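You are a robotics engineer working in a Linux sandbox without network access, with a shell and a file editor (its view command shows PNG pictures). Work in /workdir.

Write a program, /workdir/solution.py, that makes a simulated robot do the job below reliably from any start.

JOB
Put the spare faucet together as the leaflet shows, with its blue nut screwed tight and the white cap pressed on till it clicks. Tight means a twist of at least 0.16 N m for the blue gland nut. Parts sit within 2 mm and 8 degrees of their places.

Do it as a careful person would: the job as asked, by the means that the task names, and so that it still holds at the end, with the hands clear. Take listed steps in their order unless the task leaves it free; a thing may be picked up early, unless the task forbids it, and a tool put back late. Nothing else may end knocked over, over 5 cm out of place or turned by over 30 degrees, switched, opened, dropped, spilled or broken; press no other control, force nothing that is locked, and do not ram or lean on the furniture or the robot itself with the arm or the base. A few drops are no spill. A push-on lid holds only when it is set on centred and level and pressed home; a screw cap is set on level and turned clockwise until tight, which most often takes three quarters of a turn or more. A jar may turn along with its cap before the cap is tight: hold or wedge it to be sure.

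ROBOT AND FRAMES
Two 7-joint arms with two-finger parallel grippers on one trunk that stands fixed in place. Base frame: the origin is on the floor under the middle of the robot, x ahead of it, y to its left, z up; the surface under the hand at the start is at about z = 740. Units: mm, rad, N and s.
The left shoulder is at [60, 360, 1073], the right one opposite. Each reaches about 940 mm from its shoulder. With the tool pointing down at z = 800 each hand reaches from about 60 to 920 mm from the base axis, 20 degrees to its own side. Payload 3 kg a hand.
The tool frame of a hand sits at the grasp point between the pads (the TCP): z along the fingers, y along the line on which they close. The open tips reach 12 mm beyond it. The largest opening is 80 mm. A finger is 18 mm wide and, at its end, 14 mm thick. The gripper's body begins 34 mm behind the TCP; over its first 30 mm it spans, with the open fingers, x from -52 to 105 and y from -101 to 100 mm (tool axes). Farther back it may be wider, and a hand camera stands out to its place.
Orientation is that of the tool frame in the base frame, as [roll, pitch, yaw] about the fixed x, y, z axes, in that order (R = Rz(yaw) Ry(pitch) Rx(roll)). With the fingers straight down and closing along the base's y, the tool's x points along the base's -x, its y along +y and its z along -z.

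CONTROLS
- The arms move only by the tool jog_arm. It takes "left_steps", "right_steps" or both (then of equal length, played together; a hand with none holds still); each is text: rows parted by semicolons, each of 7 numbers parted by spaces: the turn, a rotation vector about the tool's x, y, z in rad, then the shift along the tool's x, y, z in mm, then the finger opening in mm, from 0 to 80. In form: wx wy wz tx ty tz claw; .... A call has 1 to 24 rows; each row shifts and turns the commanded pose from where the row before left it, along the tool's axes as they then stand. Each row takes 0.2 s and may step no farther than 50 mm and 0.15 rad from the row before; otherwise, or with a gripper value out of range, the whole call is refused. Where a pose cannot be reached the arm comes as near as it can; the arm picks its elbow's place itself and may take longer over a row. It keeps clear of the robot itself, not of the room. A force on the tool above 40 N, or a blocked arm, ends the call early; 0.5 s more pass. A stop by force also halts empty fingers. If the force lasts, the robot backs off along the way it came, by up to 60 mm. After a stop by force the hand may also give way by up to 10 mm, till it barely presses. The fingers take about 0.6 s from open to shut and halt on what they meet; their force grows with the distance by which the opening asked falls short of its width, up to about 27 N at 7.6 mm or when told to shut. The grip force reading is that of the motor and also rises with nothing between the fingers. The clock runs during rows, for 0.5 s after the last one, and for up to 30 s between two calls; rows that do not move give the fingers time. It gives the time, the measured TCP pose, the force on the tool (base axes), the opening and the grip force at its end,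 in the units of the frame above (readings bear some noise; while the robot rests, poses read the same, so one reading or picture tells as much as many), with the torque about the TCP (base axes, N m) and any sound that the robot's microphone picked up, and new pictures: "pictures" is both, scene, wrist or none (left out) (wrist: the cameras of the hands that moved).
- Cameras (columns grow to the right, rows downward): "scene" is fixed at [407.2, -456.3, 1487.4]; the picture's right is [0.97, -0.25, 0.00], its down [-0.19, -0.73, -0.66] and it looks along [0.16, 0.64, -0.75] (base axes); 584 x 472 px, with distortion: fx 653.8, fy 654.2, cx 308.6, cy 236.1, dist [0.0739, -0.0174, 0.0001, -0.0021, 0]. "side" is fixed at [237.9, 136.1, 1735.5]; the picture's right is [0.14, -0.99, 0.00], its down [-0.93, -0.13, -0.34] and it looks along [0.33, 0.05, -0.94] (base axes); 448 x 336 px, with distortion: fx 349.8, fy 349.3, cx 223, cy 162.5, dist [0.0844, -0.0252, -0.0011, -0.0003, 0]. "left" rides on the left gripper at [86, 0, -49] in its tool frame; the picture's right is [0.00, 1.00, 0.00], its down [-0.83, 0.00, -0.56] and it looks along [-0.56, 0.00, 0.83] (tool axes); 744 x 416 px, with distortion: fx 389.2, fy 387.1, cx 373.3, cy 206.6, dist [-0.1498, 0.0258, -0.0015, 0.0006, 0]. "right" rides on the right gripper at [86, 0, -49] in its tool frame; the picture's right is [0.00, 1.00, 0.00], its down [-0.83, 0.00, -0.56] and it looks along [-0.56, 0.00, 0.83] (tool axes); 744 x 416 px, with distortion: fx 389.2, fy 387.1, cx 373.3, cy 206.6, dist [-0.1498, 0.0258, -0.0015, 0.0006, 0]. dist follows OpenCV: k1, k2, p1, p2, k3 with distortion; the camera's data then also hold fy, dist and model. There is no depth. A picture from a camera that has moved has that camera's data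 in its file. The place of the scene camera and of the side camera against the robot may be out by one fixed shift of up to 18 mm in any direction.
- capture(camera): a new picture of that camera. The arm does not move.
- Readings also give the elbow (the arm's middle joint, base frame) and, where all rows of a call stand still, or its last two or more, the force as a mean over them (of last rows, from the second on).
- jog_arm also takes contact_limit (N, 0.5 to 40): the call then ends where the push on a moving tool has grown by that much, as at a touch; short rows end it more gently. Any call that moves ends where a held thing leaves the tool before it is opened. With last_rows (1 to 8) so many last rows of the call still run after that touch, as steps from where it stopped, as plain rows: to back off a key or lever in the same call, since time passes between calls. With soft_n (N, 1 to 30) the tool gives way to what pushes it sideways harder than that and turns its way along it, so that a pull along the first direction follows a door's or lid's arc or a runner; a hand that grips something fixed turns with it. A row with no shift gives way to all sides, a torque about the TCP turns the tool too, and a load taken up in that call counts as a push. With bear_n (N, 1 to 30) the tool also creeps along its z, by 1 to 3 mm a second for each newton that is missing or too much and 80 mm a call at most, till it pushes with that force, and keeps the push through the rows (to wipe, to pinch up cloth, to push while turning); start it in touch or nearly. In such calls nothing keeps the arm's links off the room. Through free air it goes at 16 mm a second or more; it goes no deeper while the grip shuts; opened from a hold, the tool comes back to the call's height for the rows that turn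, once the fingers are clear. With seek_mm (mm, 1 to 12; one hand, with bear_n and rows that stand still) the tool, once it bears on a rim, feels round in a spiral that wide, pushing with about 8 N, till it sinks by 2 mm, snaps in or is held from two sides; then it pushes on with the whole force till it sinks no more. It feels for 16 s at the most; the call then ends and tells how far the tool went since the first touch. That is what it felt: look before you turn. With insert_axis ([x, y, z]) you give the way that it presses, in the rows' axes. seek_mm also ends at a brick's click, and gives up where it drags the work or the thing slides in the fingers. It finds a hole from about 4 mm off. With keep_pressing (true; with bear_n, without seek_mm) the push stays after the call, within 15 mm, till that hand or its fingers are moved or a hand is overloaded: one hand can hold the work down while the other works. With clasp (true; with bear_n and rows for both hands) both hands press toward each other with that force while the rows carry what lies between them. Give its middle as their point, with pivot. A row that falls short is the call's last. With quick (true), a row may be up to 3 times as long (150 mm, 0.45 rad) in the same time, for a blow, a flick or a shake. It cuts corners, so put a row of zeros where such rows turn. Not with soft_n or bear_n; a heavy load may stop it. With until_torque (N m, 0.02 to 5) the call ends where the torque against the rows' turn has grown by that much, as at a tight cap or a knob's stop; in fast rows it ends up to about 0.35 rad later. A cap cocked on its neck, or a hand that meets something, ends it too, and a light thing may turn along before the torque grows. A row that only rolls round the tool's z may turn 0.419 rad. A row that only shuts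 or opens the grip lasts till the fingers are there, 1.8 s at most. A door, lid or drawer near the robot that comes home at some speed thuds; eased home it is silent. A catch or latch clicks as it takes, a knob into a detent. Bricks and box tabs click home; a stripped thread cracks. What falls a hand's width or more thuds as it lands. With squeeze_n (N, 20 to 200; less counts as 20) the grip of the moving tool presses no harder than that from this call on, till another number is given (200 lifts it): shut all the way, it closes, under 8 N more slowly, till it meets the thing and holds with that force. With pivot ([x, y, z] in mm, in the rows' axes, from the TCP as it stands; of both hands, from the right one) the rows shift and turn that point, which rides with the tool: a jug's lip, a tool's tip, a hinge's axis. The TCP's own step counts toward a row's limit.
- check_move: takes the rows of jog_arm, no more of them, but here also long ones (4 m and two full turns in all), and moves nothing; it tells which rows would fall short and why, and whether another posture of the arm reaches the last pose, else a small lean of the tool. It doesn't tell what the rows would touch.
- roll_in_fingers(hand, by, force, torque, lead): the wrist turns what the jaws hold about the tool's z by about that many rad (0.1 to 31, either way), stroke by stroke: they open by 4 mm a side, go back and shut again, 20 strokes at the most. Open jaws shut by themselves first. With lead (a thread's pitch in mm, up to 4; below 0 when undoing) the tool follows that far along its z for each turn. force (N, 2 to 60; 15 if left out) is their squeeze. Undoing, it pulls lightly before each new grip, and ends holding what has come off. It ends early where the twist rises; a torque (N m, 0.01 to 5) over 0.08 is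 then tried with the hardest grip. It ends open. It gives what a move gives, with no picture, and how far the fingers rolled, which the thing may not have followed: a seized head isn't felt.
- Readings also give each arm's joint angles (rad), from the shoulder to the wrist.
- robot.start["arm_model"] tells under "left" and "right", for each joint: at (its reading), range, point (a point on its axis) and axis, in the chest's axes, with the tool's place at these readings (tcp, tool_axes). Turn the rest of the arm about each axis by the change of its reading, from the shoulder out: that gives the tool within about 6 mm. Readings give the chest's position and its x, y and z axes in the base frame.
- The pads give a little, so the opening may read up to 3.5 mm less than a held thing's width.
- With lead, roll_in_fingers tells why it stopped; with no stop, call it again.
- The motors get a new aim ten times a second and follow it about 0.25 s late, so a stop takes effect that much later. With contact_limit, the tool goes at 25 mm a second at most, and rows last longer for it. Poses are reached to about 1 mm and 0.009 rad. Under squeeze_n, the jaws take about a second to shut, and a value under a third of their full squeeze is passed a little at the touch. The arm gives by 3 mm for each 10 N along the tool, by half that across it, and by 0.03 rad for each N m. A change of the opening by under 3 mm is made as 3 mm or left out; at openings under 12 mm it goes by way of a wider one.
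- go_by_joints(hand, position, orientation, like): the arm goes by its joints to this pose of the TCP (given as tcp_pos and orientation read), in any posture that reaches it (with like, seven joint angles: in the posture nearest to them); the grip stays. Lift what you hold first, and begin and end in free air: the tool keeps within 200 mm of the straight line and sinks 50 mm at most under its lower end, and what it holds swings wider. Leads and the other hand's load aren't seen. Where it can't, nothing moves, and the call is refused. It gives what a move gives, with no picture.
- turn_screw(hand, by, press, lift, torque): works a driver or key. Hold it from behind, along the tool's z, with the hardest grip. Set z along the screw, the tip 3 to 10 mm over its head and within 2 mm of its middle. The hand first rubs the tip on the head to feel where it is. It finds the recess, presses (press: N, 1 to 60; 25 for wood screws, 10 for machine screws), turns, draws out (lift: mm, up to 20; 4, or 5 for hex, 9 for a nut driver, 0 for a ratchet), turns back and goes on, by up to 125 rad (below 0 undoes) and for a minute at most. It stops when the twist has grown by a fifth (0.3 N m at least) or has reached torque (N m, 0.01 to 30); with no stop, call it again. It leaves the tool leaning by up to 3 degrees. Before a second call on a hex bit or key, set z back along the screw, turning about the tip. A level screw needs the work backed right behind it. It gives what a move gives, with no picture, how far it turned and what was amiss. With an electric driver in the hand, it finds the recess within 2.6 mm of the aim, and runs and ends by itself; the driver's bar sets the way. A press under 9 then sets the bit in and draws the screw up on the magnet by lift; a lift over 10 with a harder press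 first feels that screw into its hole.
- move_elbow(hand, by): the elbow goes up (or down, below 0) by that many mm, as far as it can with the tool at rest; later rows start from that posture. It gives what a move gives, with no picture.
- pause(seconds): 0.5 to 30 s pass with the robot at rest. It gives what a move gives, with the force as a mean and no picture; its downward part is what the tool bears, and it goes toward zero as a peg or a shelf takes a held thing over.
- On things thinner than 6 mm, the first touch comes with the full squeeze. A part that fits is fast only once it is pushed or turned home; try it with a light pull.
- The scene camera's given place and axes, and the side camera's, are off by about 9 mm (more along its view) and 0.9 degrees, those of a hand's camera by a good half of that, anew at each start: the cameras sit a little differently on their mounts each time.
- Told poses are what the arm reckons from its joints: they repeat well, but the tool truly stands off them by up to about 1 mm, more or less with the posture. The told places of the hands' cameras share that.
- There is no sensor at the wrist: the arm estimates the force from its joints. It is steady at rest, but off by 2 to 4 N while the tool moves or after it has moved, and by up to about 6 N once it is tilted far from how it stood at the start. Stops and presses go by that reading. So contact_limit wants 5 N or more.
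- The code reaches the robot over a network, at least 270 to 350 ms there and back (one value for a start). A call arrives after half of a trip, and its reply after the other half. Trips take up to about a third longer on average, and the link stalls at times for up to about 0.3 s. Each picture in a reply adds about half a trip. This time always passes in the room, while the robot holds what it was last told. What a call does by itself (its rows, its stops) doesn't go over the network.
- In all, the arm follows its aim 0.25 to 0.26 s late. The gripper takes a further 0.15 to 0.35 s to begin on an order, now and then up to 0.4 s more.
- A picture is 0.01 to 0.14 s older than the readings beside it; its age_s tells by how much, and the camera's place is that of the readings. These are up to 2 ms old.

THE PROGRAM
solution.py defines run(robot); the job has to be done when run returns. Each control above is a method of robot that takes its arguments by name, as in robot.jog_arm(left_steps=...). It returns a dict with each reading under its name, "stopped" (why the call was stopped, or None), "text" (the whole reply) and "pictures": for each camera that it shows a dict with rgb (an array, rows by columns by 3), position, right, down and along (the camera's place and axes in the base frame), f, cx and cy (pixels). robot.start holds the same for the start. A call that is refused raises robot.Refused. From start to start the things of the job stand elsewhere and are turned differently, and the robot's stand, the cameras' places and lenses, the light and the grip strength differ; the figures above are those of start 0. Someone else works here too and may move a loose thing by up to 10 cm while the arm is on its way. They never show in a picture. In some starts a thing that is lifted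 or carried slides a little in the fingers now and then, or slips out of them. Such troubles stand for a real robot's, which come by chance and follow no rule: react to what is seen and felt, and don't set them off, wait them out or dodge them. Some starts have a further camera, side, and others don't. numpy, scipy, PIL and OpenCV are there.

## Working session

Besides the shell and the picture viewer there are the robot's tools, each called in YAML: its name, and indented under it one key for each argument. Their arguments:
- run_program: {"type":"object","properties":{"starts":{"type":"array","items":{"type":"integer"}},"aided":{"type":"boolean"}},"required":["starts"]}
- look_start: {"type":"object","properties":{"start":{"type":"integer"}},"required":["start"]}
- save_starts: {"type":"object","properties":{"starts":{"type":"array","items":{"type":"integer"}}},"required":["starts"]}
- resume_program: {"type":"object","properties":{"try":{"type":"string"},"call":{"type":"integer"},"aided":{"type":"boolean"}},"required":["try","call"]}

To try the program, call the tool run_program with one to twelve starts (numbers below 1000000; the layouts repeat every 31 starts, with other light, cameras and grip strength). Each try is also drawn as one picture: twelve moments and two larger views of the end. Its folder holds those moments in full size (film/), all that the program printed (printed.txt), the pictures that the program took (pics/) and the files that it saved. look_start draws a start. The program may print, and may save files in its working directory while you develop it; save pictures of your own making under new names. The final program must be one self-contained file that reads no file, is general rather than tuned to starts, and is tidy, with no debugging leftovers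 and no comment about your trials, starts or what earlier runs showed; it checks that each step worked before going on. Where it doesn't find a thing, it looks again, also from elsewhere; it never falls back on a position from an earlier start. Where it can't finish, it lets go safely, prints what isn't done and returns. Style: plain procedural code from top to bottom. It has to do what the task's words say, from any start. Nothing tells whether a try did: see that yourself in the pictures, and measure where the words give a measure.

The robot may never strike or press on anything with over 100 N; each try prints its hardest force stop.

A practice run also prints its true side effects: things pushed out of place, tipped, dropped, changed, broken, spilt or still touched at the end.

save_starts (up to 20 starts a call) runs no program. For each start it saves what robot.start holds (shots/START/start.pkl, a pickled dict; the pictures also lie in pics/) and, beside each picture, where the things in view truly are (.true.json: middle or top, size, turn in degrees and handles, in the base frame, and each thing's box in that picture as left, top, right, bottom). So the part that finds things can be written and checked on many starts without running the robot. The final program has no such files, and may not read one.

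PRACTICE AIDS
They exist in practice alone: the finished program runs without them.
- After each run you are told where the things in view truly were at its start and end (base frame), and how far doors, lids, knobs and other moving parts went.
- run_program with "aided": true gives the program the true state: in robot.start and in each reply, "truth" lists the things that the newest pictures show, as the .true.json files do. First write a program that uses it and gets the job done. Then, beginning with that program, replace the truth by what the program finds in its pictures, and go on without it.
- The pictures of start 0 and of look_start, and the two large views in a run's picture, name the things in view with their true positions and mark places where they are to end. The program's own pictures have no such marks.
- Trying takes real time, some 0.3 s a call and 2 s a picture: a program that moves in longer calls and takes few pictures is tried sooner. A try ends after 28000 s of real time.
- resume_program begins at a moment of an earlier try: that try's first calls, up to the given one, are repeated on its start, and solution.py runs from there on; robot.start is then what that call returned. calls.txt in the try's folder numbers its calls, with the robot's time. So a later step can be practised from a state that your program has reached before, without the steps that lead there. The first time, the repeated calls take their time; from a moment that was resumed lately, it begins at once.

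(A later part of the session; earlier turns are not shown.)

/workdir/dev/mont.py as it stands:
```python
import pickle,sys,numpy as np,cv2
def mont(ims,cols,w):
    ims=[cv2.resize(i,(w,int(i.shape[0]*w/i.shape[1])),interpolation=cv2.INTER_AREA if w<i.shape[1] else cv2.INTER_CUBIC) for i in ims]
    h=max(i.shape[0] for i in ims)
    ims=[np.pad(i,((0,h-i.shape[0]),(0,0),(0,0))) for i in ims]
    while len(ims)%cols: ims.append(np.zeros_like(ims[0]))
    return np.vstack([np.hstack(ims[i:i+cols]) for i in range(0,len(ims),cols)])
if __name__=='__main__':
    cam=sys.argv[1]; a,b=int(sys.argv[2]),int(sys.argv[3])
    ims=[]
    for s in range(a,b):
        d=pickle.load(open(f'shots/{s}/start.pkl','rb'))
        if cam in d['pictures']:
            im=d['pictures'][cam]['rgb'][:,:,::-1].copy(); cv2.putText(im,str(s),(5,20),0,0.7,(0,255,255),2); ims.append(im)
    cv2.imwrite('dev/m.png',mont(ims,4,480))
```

View /workdir/dev/m1.png

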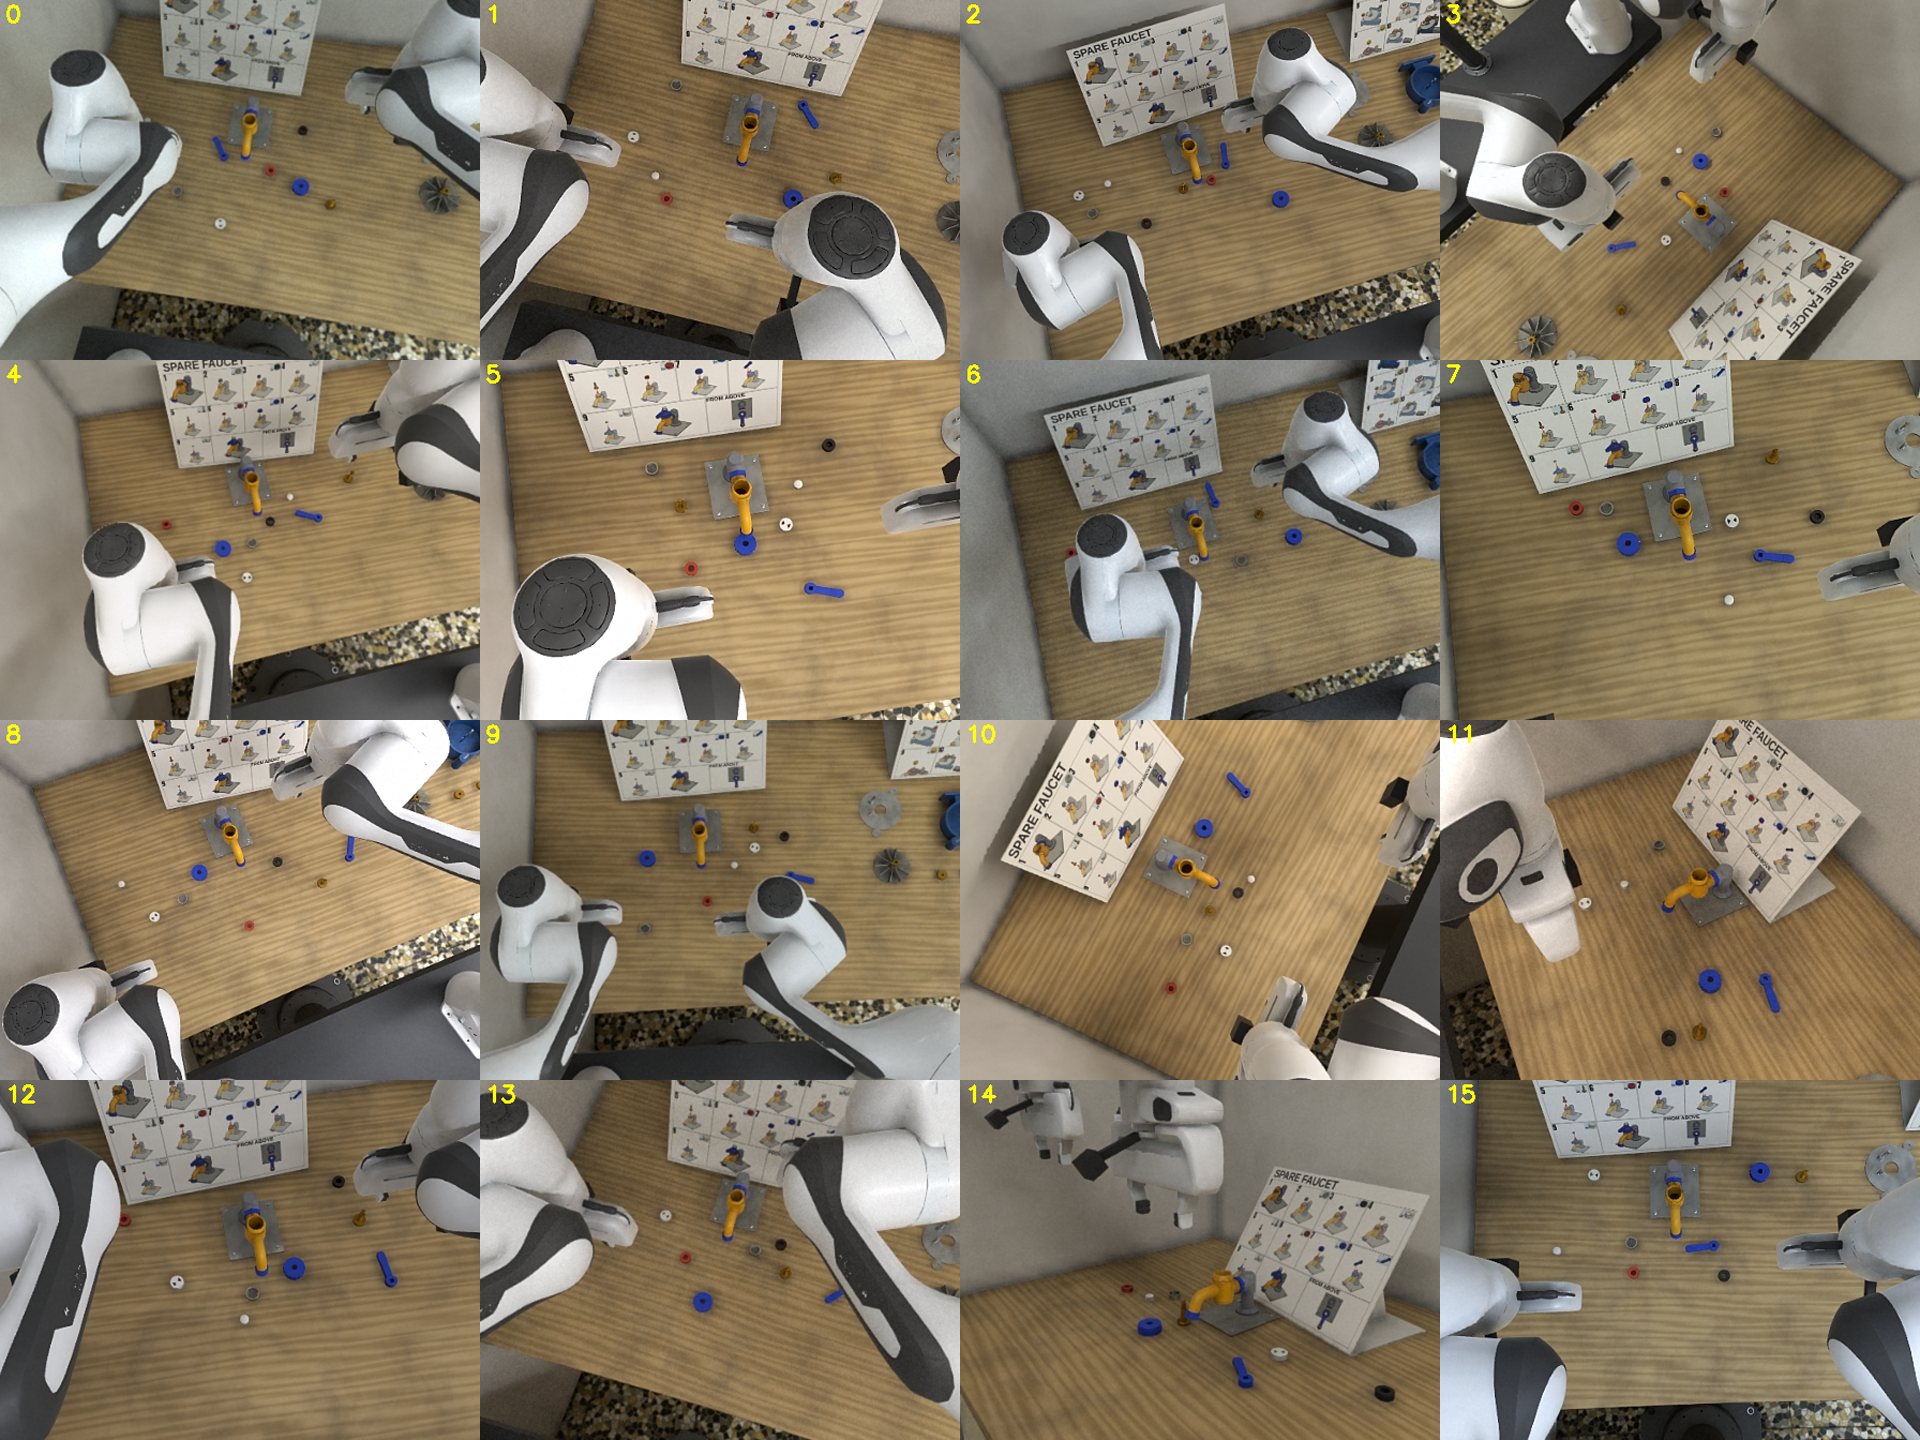

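View /workdir/dev/m2.png

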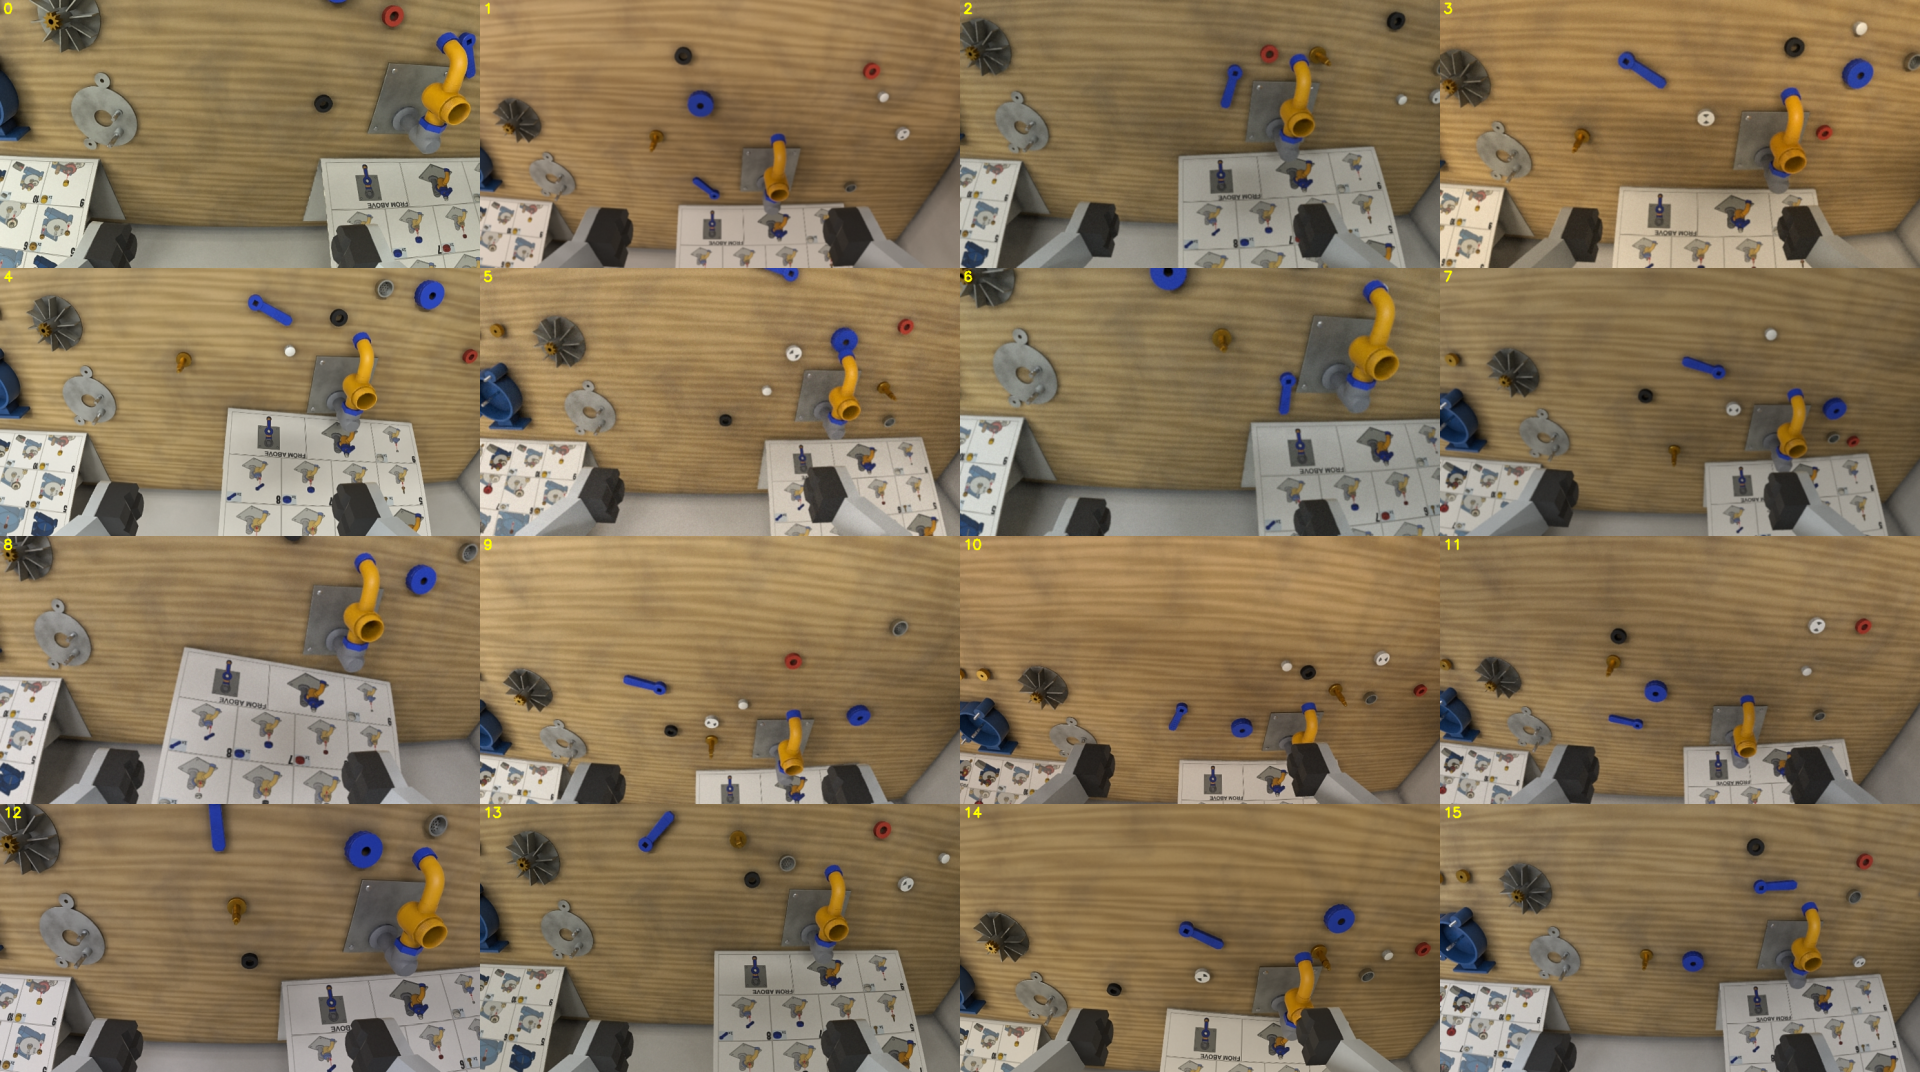

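look_start:
  start: 14

```text
clock: 0.0
left_tcp_pos: [548.2, 296.2, 1066.0]
left_orientation: [-3.142, 0.0, -3.141]
left_contact_force: [0.0, 0.0, 0.0]
left_wrist_torque: [0.0, 0.0, 0.0]
left_opening: 80.1
left_gripper_force: 0.1
left_joint angles: [0.066, -0.157, 0.061, 2.264, 0.012, 1.035, 0.122]
left_elbow: [90.8, 353.1, 1398.2]
right_tcp_pos: [527.4, -93.5, 1034.3]
right_orientation: [-3.142, 0.0, -3.142]
right_contact_force: [0.0, 0.0, 0.0]
right_wrist_torque: [0.0, 0.0, 0.0]
right_opening: 80.1
right_gripper_force: 0.0
right_joint angles: [0.386, 0.01, 0.134, 2.155, -0.002, 0.976, 0.52]
right_elbow: [135.0, -318.0, 1388.1]
chest position: [-0.0, -0.2, 1073.0]
chest axes: [[1.0, 0.0, 0.0], [0.0, 1.0, 0.0], [0.0, 0.0, 1.0]]
pictures: runs/003_start14/pics/000_scene.png, runs/003_start14/pics/000_right.png, runs/003_start14/pics/000_left.png, runs/003_start14/pics/000_side.png
```

```bash
cd /workdir; python3 -c "
import cv2,sys
sys.path.insert(0,'dev')
from mont import mont
ims=[cv2.imread(f'runs/003_start14/pics/000_{c}.png') for c in ['scene','side','left','right']]
cv2.imwrite('dev/m.png',mont(ims,2,900))
"; ls runs runs/*
```

```text
runs:
003_start14

runs/003_start14:
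pics
```

View /workdir/dev/m.png

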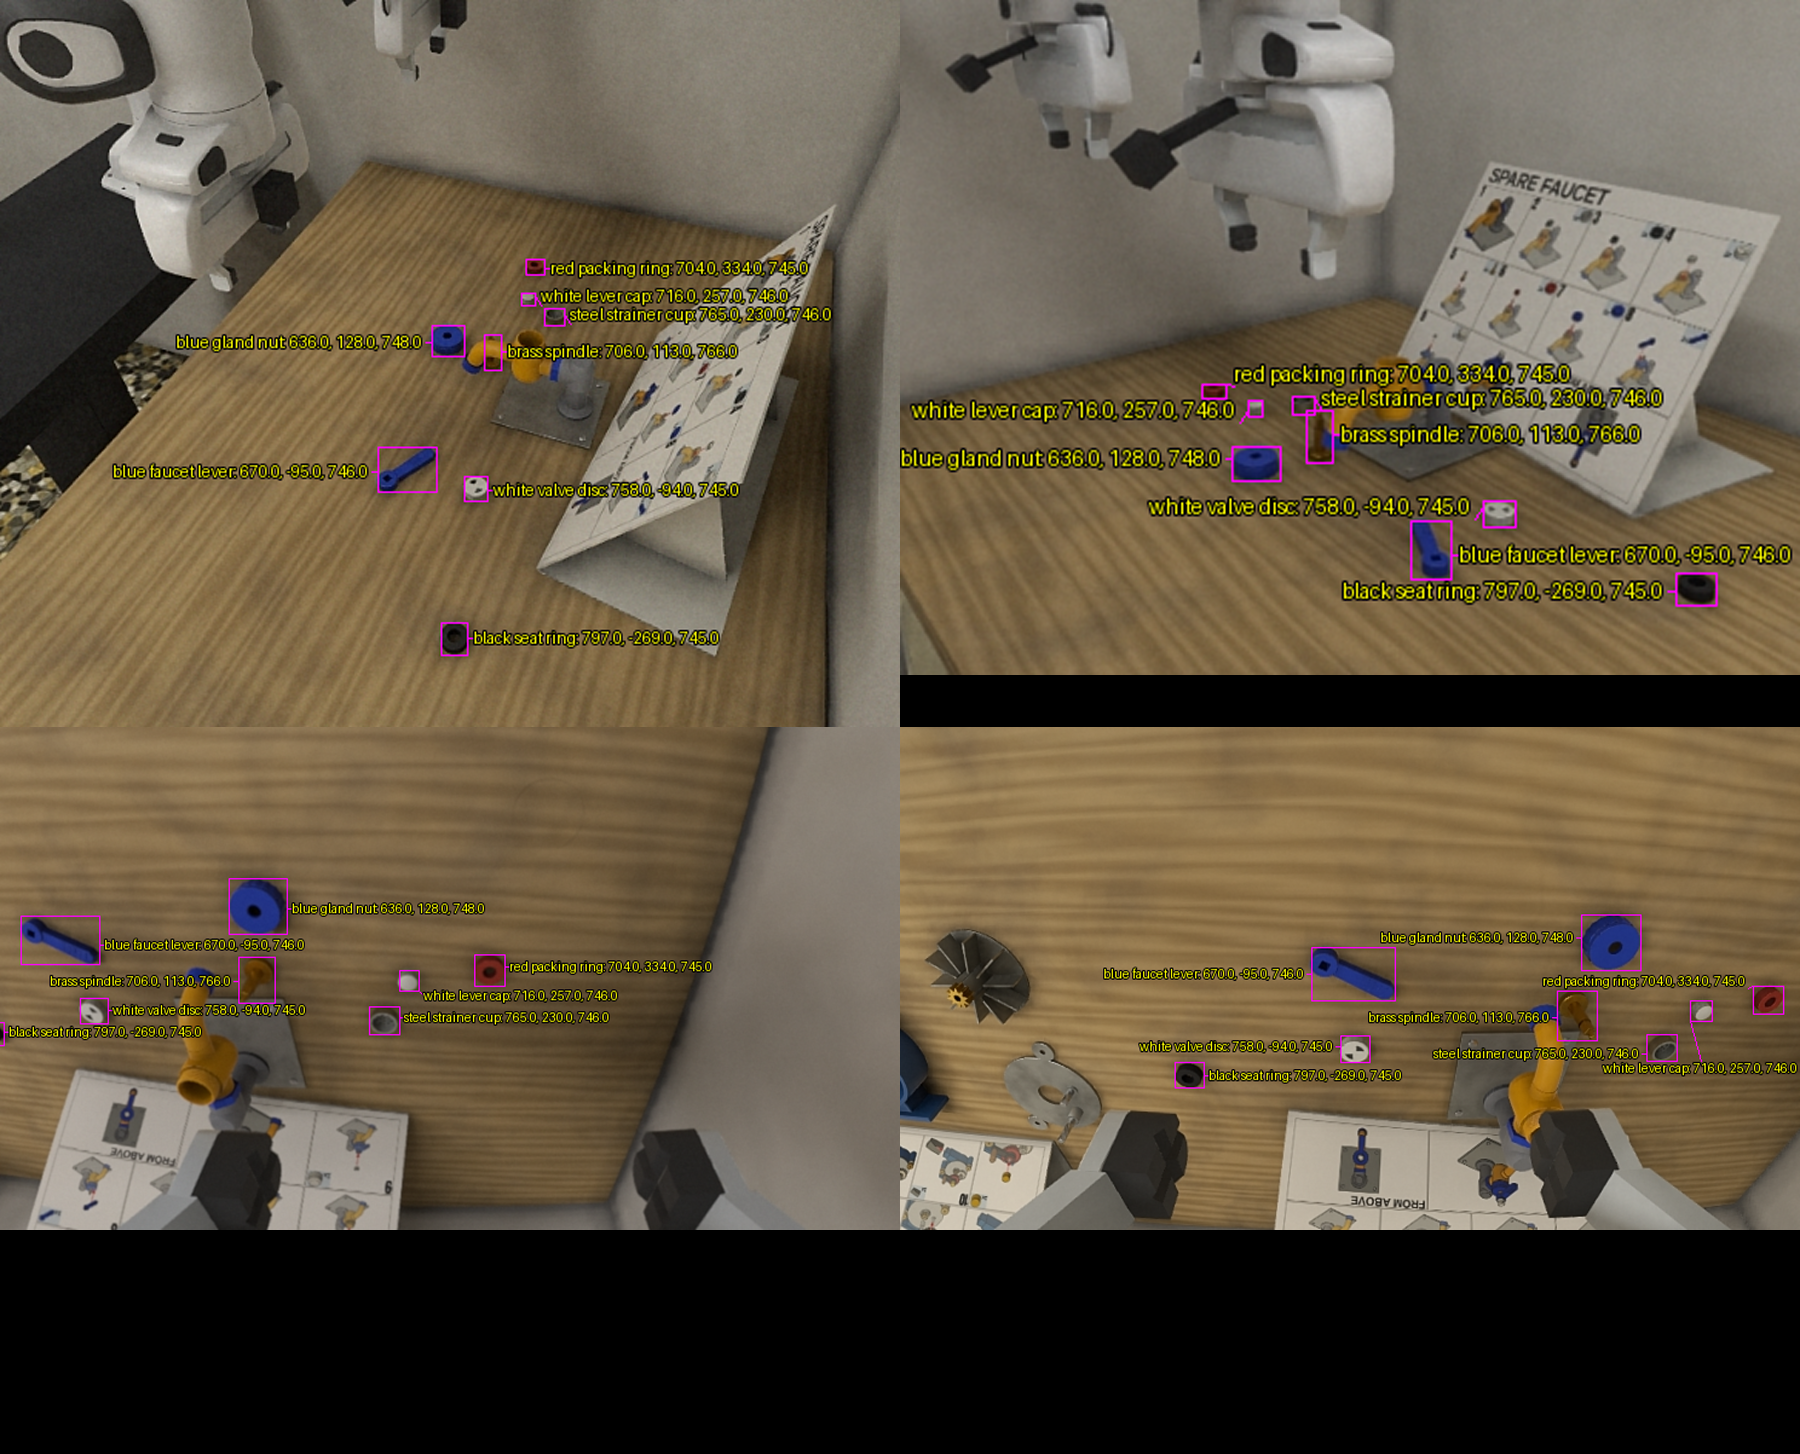

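```bash
cd /workdir; cat > dev/lib0.py <<'E'
import numpy as np, cv2, pickle
from scipy.spatial.transform import Rotation as Rot
S={}
def call(robot,name,**kw):
    r=getattr(robot,name)(**kw)
    if 'left_tcp_pos' in r: S['r']=r
    return r
def pose(h):
    r=S['r']; return np.array(r[h+'_tcp_pos'],float), Rot.from_euler('xyz',r[h+'_orientation']).as_matrix()
def down(yaw=0,pitch=0,roll=0):
    """fingers down; yaw 0: tool x along base -x; pitch>0 tips fingers toward tool -x"""
    R0=np.diag([-1.,1,-1])
    return Rot.from_euler('z',yaw,degrees=True).as_matrix()@Rot.from_euler('y',-pitch,degrees=True).as_matrix()@Rot.from_euler('x',roll,degrees=True).as_matrix()@R0
def rows_to(p0,R0,p1,R1,claw,step=45,astep=0.14):
    w=Rot.from_matrix(R0.T@R1).as_rotvec()
    n=max(1,int(np.ceil(np.linalg.norm(p1-p0)/step)),int(np.ceil(np.linalg.norm(w)/astep)))
    rows=[];R=R0.copy()
    for i in range(n):
        t=R.T@(p1-p0)/n
        rows.append([*(w/n),*t,claw]); R=R@Rot.from_rotvec(w/n).as_matrix()
    return rows
def txt(rows): return '; '.join(' '.join(f'{v:.5f}' for v in r) for r in rows)
CLAW={'left':80,'right':80}
def move(robot,h,p,R=None,claw=None,step=45,**kw):
    p0,R0=pose(h)
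    if R is None: R=R0
    if claw is None: claw=CLAW[h]
    CLAW[h]=claw
    rows=rows_to(p0,R0,np.array(p,float),R,claw,step)
    while rows:
        k=dict(kw)
        if len(rows)>24: k.pop('pictures',None)
        r=call(robot,'jog_arm',**{h+'_steps':txt(rows[:24])},**k); rows=rows[24:]
        if r['stopped']: print('stopped',r['stopped']); break
    p1,R1=pose(h)
    print(h,'move',np.round(p,1),'err',np.round(p1-p,2),np.round(Rot.from_matrix(R1@R.T).as_rotvec(),4),'F',r[h+'_contact_force'],'t',r['clock'])
    return r
CAM=np.array([86,0,-49.]); ALONG=np.array([-0.5626,0,0.8267])
def view(robot,h,target,dist,R,name=None,**kw):
    p=np.array(target,float)-R@(ALONG*dist+CAM)
    r=move(robot,h,p,R,pictures='wrist',**kw)
    if name: save(name,r,h)
    return r
def save(name,r,h):
    pickle.dump(dict(r),open(name+'.pkl','wb'))
E
cat dev/lib0.py > solution.py; cat >> solution.py <<'E'
def run(robot):
    S['r']=robot.start
    print(robot.start.get('truth'))
    print([a for a in dir(robot) if not a.startswith('_')])
    move(robot,'right',[450,-400,1050],down())
    c=np.array([925,142,873.])
    R=down(4,30)
    r=view(robot,'left',c,300,R,'leaf_all')
    print(r['text']); print([k for k in r])
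    up=np.array([0.45,0,0.89])
    for i,dv in enumerate([75,0,-60]):
        for j,dy in enumerate([90,-90]):
            view(robot,'left',c+up*dv+[0,dy,0],175 if i<2 else 200,R if i<2 else down(4,10),f'leaf_{i}{j}')
E
```

```text
(no output)
```

run_program:
  starts: [2]
  aided: true

```text
start 2: the program ran to its end; ended at 22 s after 8 calls; force stops 0; side effects: none; picture: runs/004_start2/film.png
truly, at the start (base frame, mm): steel strainer cup middle [643.0, 419.0, 746.0], turned 145.0 degrees; black seat ring middle [573.0, 287.0, 745.0], turned -80.0 degrees; white valve disc middle [705.0, 444.0, 745.0], turned -44.0 degrees; brass spindle middle [640.0, 163.0, 766.0], turned 53.0 degrees; red packing ring middle [641.0, 80.0, 745.0], turned -175.0 degrees; blue faucet lever middle [702.0, 21.0, 746.0], turned -12.0 degrees; blue gland nut middle [531.0, -85.0, 748.0], turned -169.0 degrees; white lever cap middle [716.0, 361.0, 746.0], turned 145.0 degrees; faucet leaflet middle [940.0, 142.0, 873.0], turned -86.0 degrees
truly, at the end (base frame, mm): steel strainer cup middle [643.0, 419.0, 746.0], turned 145.0 degrees; black seat ring middle [573.0, 287.0, 745.0], turned -80.0 degrees; white valve disc middle [705.0, 444.0, 745.0], turned -44.0 degrees; brass spindle middle [640.0, 163.0, 766.0], turned 53.0 degrees; red packing ring middle [641.0, 80.0, 745.0], turned -175.0 degrees; blue faucet lever middle [702.0, 21.0, 746.0], turned -12.0 degrees; blue gland nut middle [531.0, -85.0, 748.0], turned -169.0 degrees; white lever cap middle [716.0, 361.0, 746.0], turned 145.0 degrees; faucet leaflet middle [940.0, 142.0, 873.0], turned -86.0 degrees; fan wheel middle [620.0, -410.0, 761.0], turned -90.0 degrees
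8.0], 'size': [45.0, 45.0, 17.0], 'yaw': -169.0, 'tilt': 0, 'foot_top_z': [740.0, 757.0]}, {'name': 'white lever cap', 'centre': [716.0, 361.0, 746.0], 'size': [18.0, 18.0, 12.0], 'yaw': 145.0, 'tilt': 0, 'foot_top_z': [740.0, 752.0]}, {'name': 'faucet leaflet', 'centre': [940.0, 142.0, 873.0], 'size': [420.0, 193.0, 265.0], 'yaw': -86.0, 'tilt': 0, 'foot_top_z': [740.0, 1005.0]}]
['Refused', 'start']
right move [ 450 -400 1050] err [ 0.1 -0.1 -0.4] [ 0.0036 -0.001   0.0016] F [0.2, 1.5, 1.1] t 2.7
left move [ 754.2  130.1 1004. ] err [-0.42  1.54 -0.06] [ 0.0015 -0.0013 -0.0024] F [-1.8, -0.4, -1.7] t 6.3
clock: 6.3
left_tcp_pos: [753.8, 131.6, 1003.9]
left_orientation: [3.14, 0.525, -3.075]
left_contact_force: [-1.8, -0.4, -1.7]
left_wrist_torque: [0.16, -0.09, 0.08]
left_opening: 80.2
left_gripper_force: 0.0
left_joint angles: [0.117, 0.449, 0.229, 1.789, -0.628, 0.494, 0.864]
left_elbow: [265.8, 317.1, 1323.2]
right_tcp_pos: [450.3, -399.9, 1050.7]
right_orientation: [-3.141, 0.0, -3.141]
right_contact_force: [-1.1, -0.6, -0.1]
right_wrist_torque: [0.18, -0.12, 0.04]
right_opening: 80.2
right_gripper_force: 0.0
right_joint angles: [0.134, -0.464, -0.225, 2.587, -0.119, 1.012, -0.005]
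right_elbow: [-6.9, -387.9, 1391.9]
left joints allow a turn about the tool's z of: [4.712, -2.094]
chest position: [0.0, 0.1, 1073.0]
chest axes: [[1.0, 0.0, 0.0], [0.0, 1.0, 0.0], [0.0, 0.0, 1.0]]
['stopped', 'text', 'clock', 'left_tcp_pos', 'left_orientation', 'left_contact_force', 'left_wrist_torque', 'left_opening', 'left_gripper_force', 'left_joint angles', 'left_elbow', 'right_tcp_pos', 'right_orientation', 'right_contact_force', 'right_wrist_torque', 'right_opening', 'right_gripper_force', 'right_joint angles', 'right_elbow', "left joints allow a turn about the tool's z of", 'chest position', 'chest axes', 'truth', 'pictures']
left move [ 900.3  227.9 1016.4] err [ 0.13 -1.61 -0.48] [-0.0031 -0.0006  0.005 ] F [-3.4, -0.8, -0.3] t 8.8
left move [ 900.3   47.9 1016.4] err [-1.87 23.79 -0.38] [ 0.0046  0.0039 -0.0024] F [-2.9, -0.9, 1.7] t 12.0
left move [866.5 227.9 949.6] err [-0.52 -1.01 -0.23] [ 0.0006 -0.0034 -0.    ] F [-3.4, -4.1, -0.4] t 15.1
left move [866.5  47.9 949.6] err [-0.22  0.69  0.37] [-0.0015  0.0015  0.003 ] F [-1.8, -1.5, 2.0] t 17.0
left move [851.8 228.8 929.6] err [ 1.01 -0.07  0.43] [-0.0033 -0.0037  0.0011] F [-1.4, -2.6, 0.4] t 19.1
left move [851.8  48.8 929.6] err [-1.79 33.43 -0.37] [-0.0007  0.0015 -0.0073] F [-2.3, -1.5, -0.4] t 21.2
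```

```bash
cd /workdir; ls -R runs/004_start2; cat runs/004_start2/calls.txt | cut -c1-200; python3 -c "
import cv2,sys,glob
sys.path.insert(0,'dev')
from mont import mont
ims=[cv2.imread(f)[::-1,::-1] for f in sorted(glob.glob('runs/004_start2/pics/*left.png'))[1:]]
cv2.imwrite('dev/m.png',mont(ims,2,1000))
"
```

```text
runs/004_start2:
calls.txt
film
film.png
leaf_00.pkl
leaf_01.pkl
leaf_10.pkl
leaf_11.pkl
leaf_20.pkl
leaf_21.pkl
leaf_all.pkl
pics
printed.txt
solution.py

runs/004_start2/film:
00_0s.png
01_0s.png
02_6s.png
03_6s.png
04_6s.png
05_12s.png
06_12s.png
07_19s.png
08_19s.png
09_19s.png
10_22s.png
11_22s.png

runs/004_start2/pics:
000_left.json
000_left.png
000_right.json
000_right.png
000_scene.json
000_scene.png
000_side.json
000_side.png
002_left.json
002_left.png
004_left.json
004_left.png
005_left.json
005_left.png
007_left.json
007_left.png
008_left.json
008_left.png
009_left.json
009_left.png
011_left.json
011_left.png
1 2.7 s jog_arm
2 6.3 s jog_arm
3 8.8 s jog_arm
4 12.0 s jog_arm
5 15.1 s jog_arm
6 17.0 s jog_arm
7 19.1 s jog_arm
8 21.2 s jog_arm
```

View /workdir/dev/m.png

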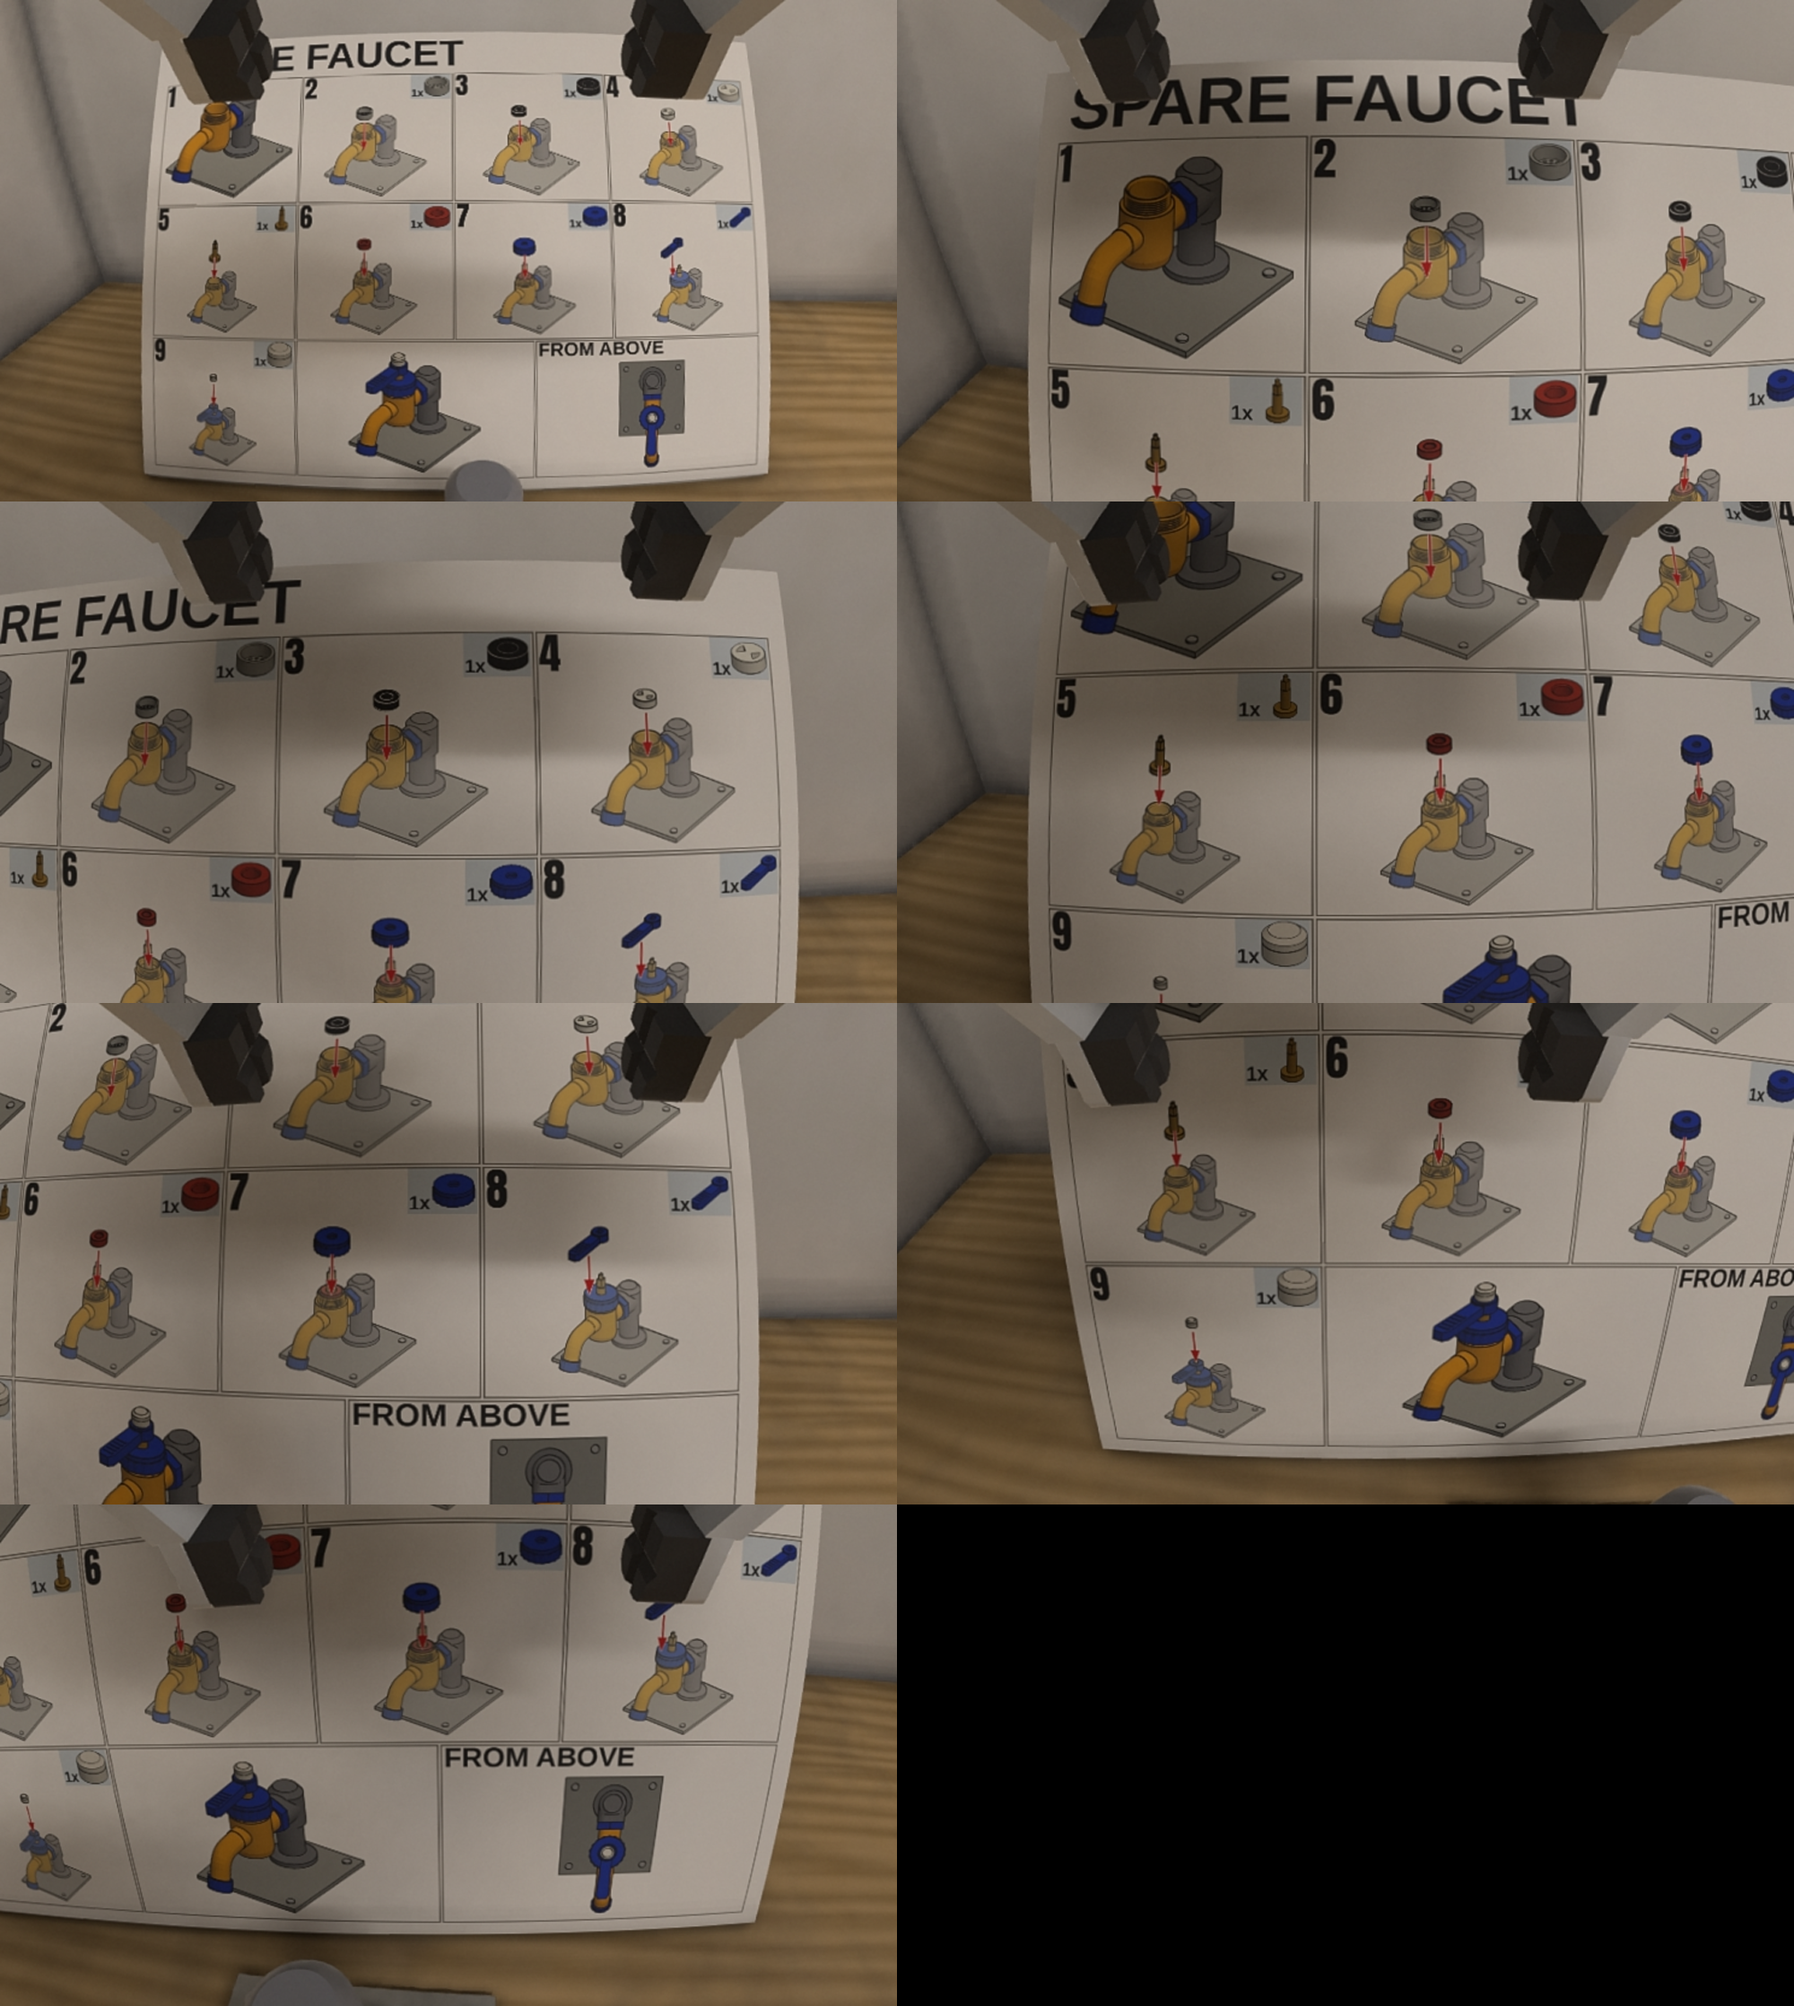

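```bash
cd /workdir; cat dev/lib0.py > solution.py; cat >> solution.py <<'E'
def run(robot):
    S['r']=robot.start
    T={t['name']:t for t in robot.start['truth']}
    move(robot,'right',[450,-400,1050],down())
    c=np.array([925,142,873.]); up=np.array([0.45,0,0.89])
    view(robot,'left',c+up*75+[10,-130,0],250,down(-10,30),'leaf_4far')
    move(robot,'left',[600,300,1000],down())
    for n,k in [('steel strainer cup','str'),('black seat ring','seat'),('white valve disc','disc'),('white lever cap','cap')]:
        c=np.array(T[n]['centre'])
        view(robot,'left',c,140,down(0,-34),k+'_top')
        view(robot,'left',c,135,down(0,10),k+'_obl')
        move(robot,'left',[*pose('left')[0][:2],900],down())
    move(robot,'left',[600,300,950],down())
    view(robot,'left',[750,110,830],160,down(0,-20),'f0')
    view(robot,'left',[750,110,830],160,down(-50,0),'f1')
    view(robot,'left',[750,110,830],170,down(-90,20),'f2')
    move(robot,'left',[600,300,950],down())
    c=np.array(T['brass spindle']['centre'])
    view(robot,'left',c+[0,0,10],150,down(0,-34),'sp_top')
    view(robot,'left',c+[0,0,10],140,down(0,10),'sp_obl')
    view(robot,'left',c+[0,0,10],140,down(-45,30),'sp_obl2')
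    move(robot,'left',[500,400,1000],down())
    for n,k in [('blue gland nut','nut'),('blue faucet lever','lever'),('red packing ring','red')]:
        c=np.array(T[n]['centre'])
        move(robot,'right',[c[0]-50,c[1],950],down())
        view(robot,'right',c,140 if k=='nut' else 190,down(0,-34 if k=='nut' else -20),k+'_top')
        view(robot,'right',c,135 if k=='nut' else 170,down(0,10),k+'_obl')
        move(robot,'right',[*pose('right')[0][:2],950],down())
E
```

```text
(no output)
```

run_program:
  starts: [2]
  aided: true

```text
start 2: the program ran to its end; ended at 82 s after 36 calls; force stops 0; side effects: none; picture: runs/005_start2/film.png
truly, at the start (base frame, mm): steel strainer cup middle [643.0, 419.0, 746.0], turned 145.0 degrees; black seat ring middle [573.0, 287.0, 745.0], turned -80.0 degrees; white valve disc middle [705.0, 444.0, 745.0], turned -44.0 degrees; brass spindle middle [640.0, 163.0, 766.0], turned 53.0 degrees; red packing ring middle [641.0, 80.0, 745.0], turned -175.0 degrees; blue faucet lever middle [702.0, 21.0, 746.0], turned -12.0 degrees; blue gland nut middle [531.0, -85.0, 748.0], turned -169.0 degrees; white lever cap middle [716.0, 361.0, 746.0], turned 145.0 degrees; faucet leaflet middle [940.0, 142.0, 873.0], turned -86.0 degrees
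truly, at the end (base frame, mm): steel strainer cup middle [643.0, 419.0, 746.0], turned 145.0 degrees; black seat ring middle [573.0, 287.0, 745.0], turned -80.0 degrees; white valve disc middle [705.0, 444.0, 745.0], turned -44.0 degrees; brass spindle middle [640.0, 163.0, 766.0], turned 53.0 degrees; red packing ring middle [641.0, 80.0, 745.0], turned -175.0 degrees; blue faucet lever middle [702.0, 21.0, 746.0], turned -12.0 degrees; blue gland nut middle [531.0, -85.0, 748.0], turned -169.0 degrees; white lever cap middle [716.0, 361.0, 746.0], turned 145.0 degrees; faucet leaflet middle [940.0, 142.0, 873.0], turned -86.0 degrees
3 361.  797.3] err [-6.92 10.2  13.22] [ 0.004  -0.0804 -0.0008] F [1.4, -2.4, -1.9] t 29.6
left move [715.  361.  809.4] err [-0.33  0.5   0.4 ] [-0.0016  0.0055  0.0001] F [-2.6, -1.3, -2.8] t 32.0
left move [714.7 361.5 900. ] err [-0.3  0.5  0.1] [ 0.0016 -0.007  -0.0036] F [0.8, -1.9, -1.0] t 33.6
left move [600 300 950] err [-0.2  0.4  0.1] [-0.0016 -0.002   0.0016] F [-1.1, -1.9, 0.7] t 35.4
left move [774.7 110.  909.6] err [-15.71  15.     2.78] [-0.0034 -0.0231 -0.0024] F [1.2, 0.5, -2.0] t 38.2
left move [747.4 113.1 913.3] err [-0.42 -0.08  0.63] [ 0.0081 -0.0018  0.0021] F [-1.4, -2.4, 0.8] t 40.8
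left move [750.  150.4 912.7] err [ 0.6   0.43 -0.02] [-0.0019 -0.0034  0.0014] F [-1.6, -2.6, 0.8] t 43.3
left move [600 300 950] err [ 0.  -0.1 -0.6] [-0.0016  0.002   0.0016] F [-0.7, -1.8, 0.0] t 46.7
left move [683.3 163.  837.3] err [-0.18  0.6   0.92] [-0.0055  0.0056  0.0021] F [-0.3, -1.2, 4.2] t 48.5
left move [635.5 163.  843. ] err [-0.24 -1.1  -0.48] [ 0.0035 -0.0015 -0.001 ] F [-2.1, -0.3, -0.9] t 50.7
left move [620.8 182.2 837.4] err [-0.34 -0.16 -0.41] [ 0.0057 -0.0049 -0.0049] F [-2.2, -2.0, 0.1] t 53.1
left move [ 500  400 1000] err [ 0.6  1.4 -0.8] [-0.0066  0.     -0.0004] F [-3.3, -1.2, -1.4] t 55.8
right move [481. -85. 950.] err [ 0.3 -1.7  0.8] [-0.0006 -0.      0.0006] F [-0.9, 2.0, 1.3] t 59.0
right move [574.3 -85.  799.3] err [-0.32  0.6  -0.38] [ 0.003  -0.0014  0.0016] F [0.6, -0.4, 0.3] t 60.8
right move [530.  -85.  811.4] err [ 0.57  1.1  -0.4 ] [-0.0045  0.0005  0.0008] F [-0.7, -0.4, 1.8] t 63.9
right move [530.6 -83.9 950. ] err [-0.4 -0.9  0.2] [ 0.0036 -0.002  -0.0016] F [-1.1, 0.3, 0.2] t 65.8
right move [652.  21. 950.] err [ 0.5 -0.6  0.2] [-0.0006  0.003  -0.0036] F [-0.2, 0.4, 0.4] t 68.2
right move [719.3  21.  854.7] err [-11.73  -0.1   13.7 ] [-0.0015 -0.0541  0.0011] F [0.8, 0.2, 1.2] t 70.8
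right move [676.6  21.  834.5] err [ 0.09 -0.4   0.03] [ 0.0035 -0.0055  0.0002] F [0.3, 0.8, 1.4] t 72.9
right move [676.7  20.6 950. ] err [ 0.4  0.9 -0.4] [-0.0036  0.003   0.0036] F [0.9, 1.0, 0.4] t 74.5
right move [591.  80. 950.] err [ 0.2 -0.7  1.1] [-0.0036  0.002  -0.0016] F [1.3, 0.0, 0.4] t 75.9
right move [658.3  80.  853.7] err [-0.23  0.6  -0.4 ] [ 0.0015 -0.0001  0.    ] F [0.5, -0.4, 0.4] t 78.0
right move [615.6  80.  833.5] err [0.59 0.3  0.23] [ 0.0035  0.0005 -0.007 ] F [0.2, 0.9, 0.9] t 80.1
right move [616.2  80.3 950. ] err [-0.7  0.4 -0.4] [-0.0006 -0.      0.0056] F [-0.4, 1.7, 1.5] t 81.9
```

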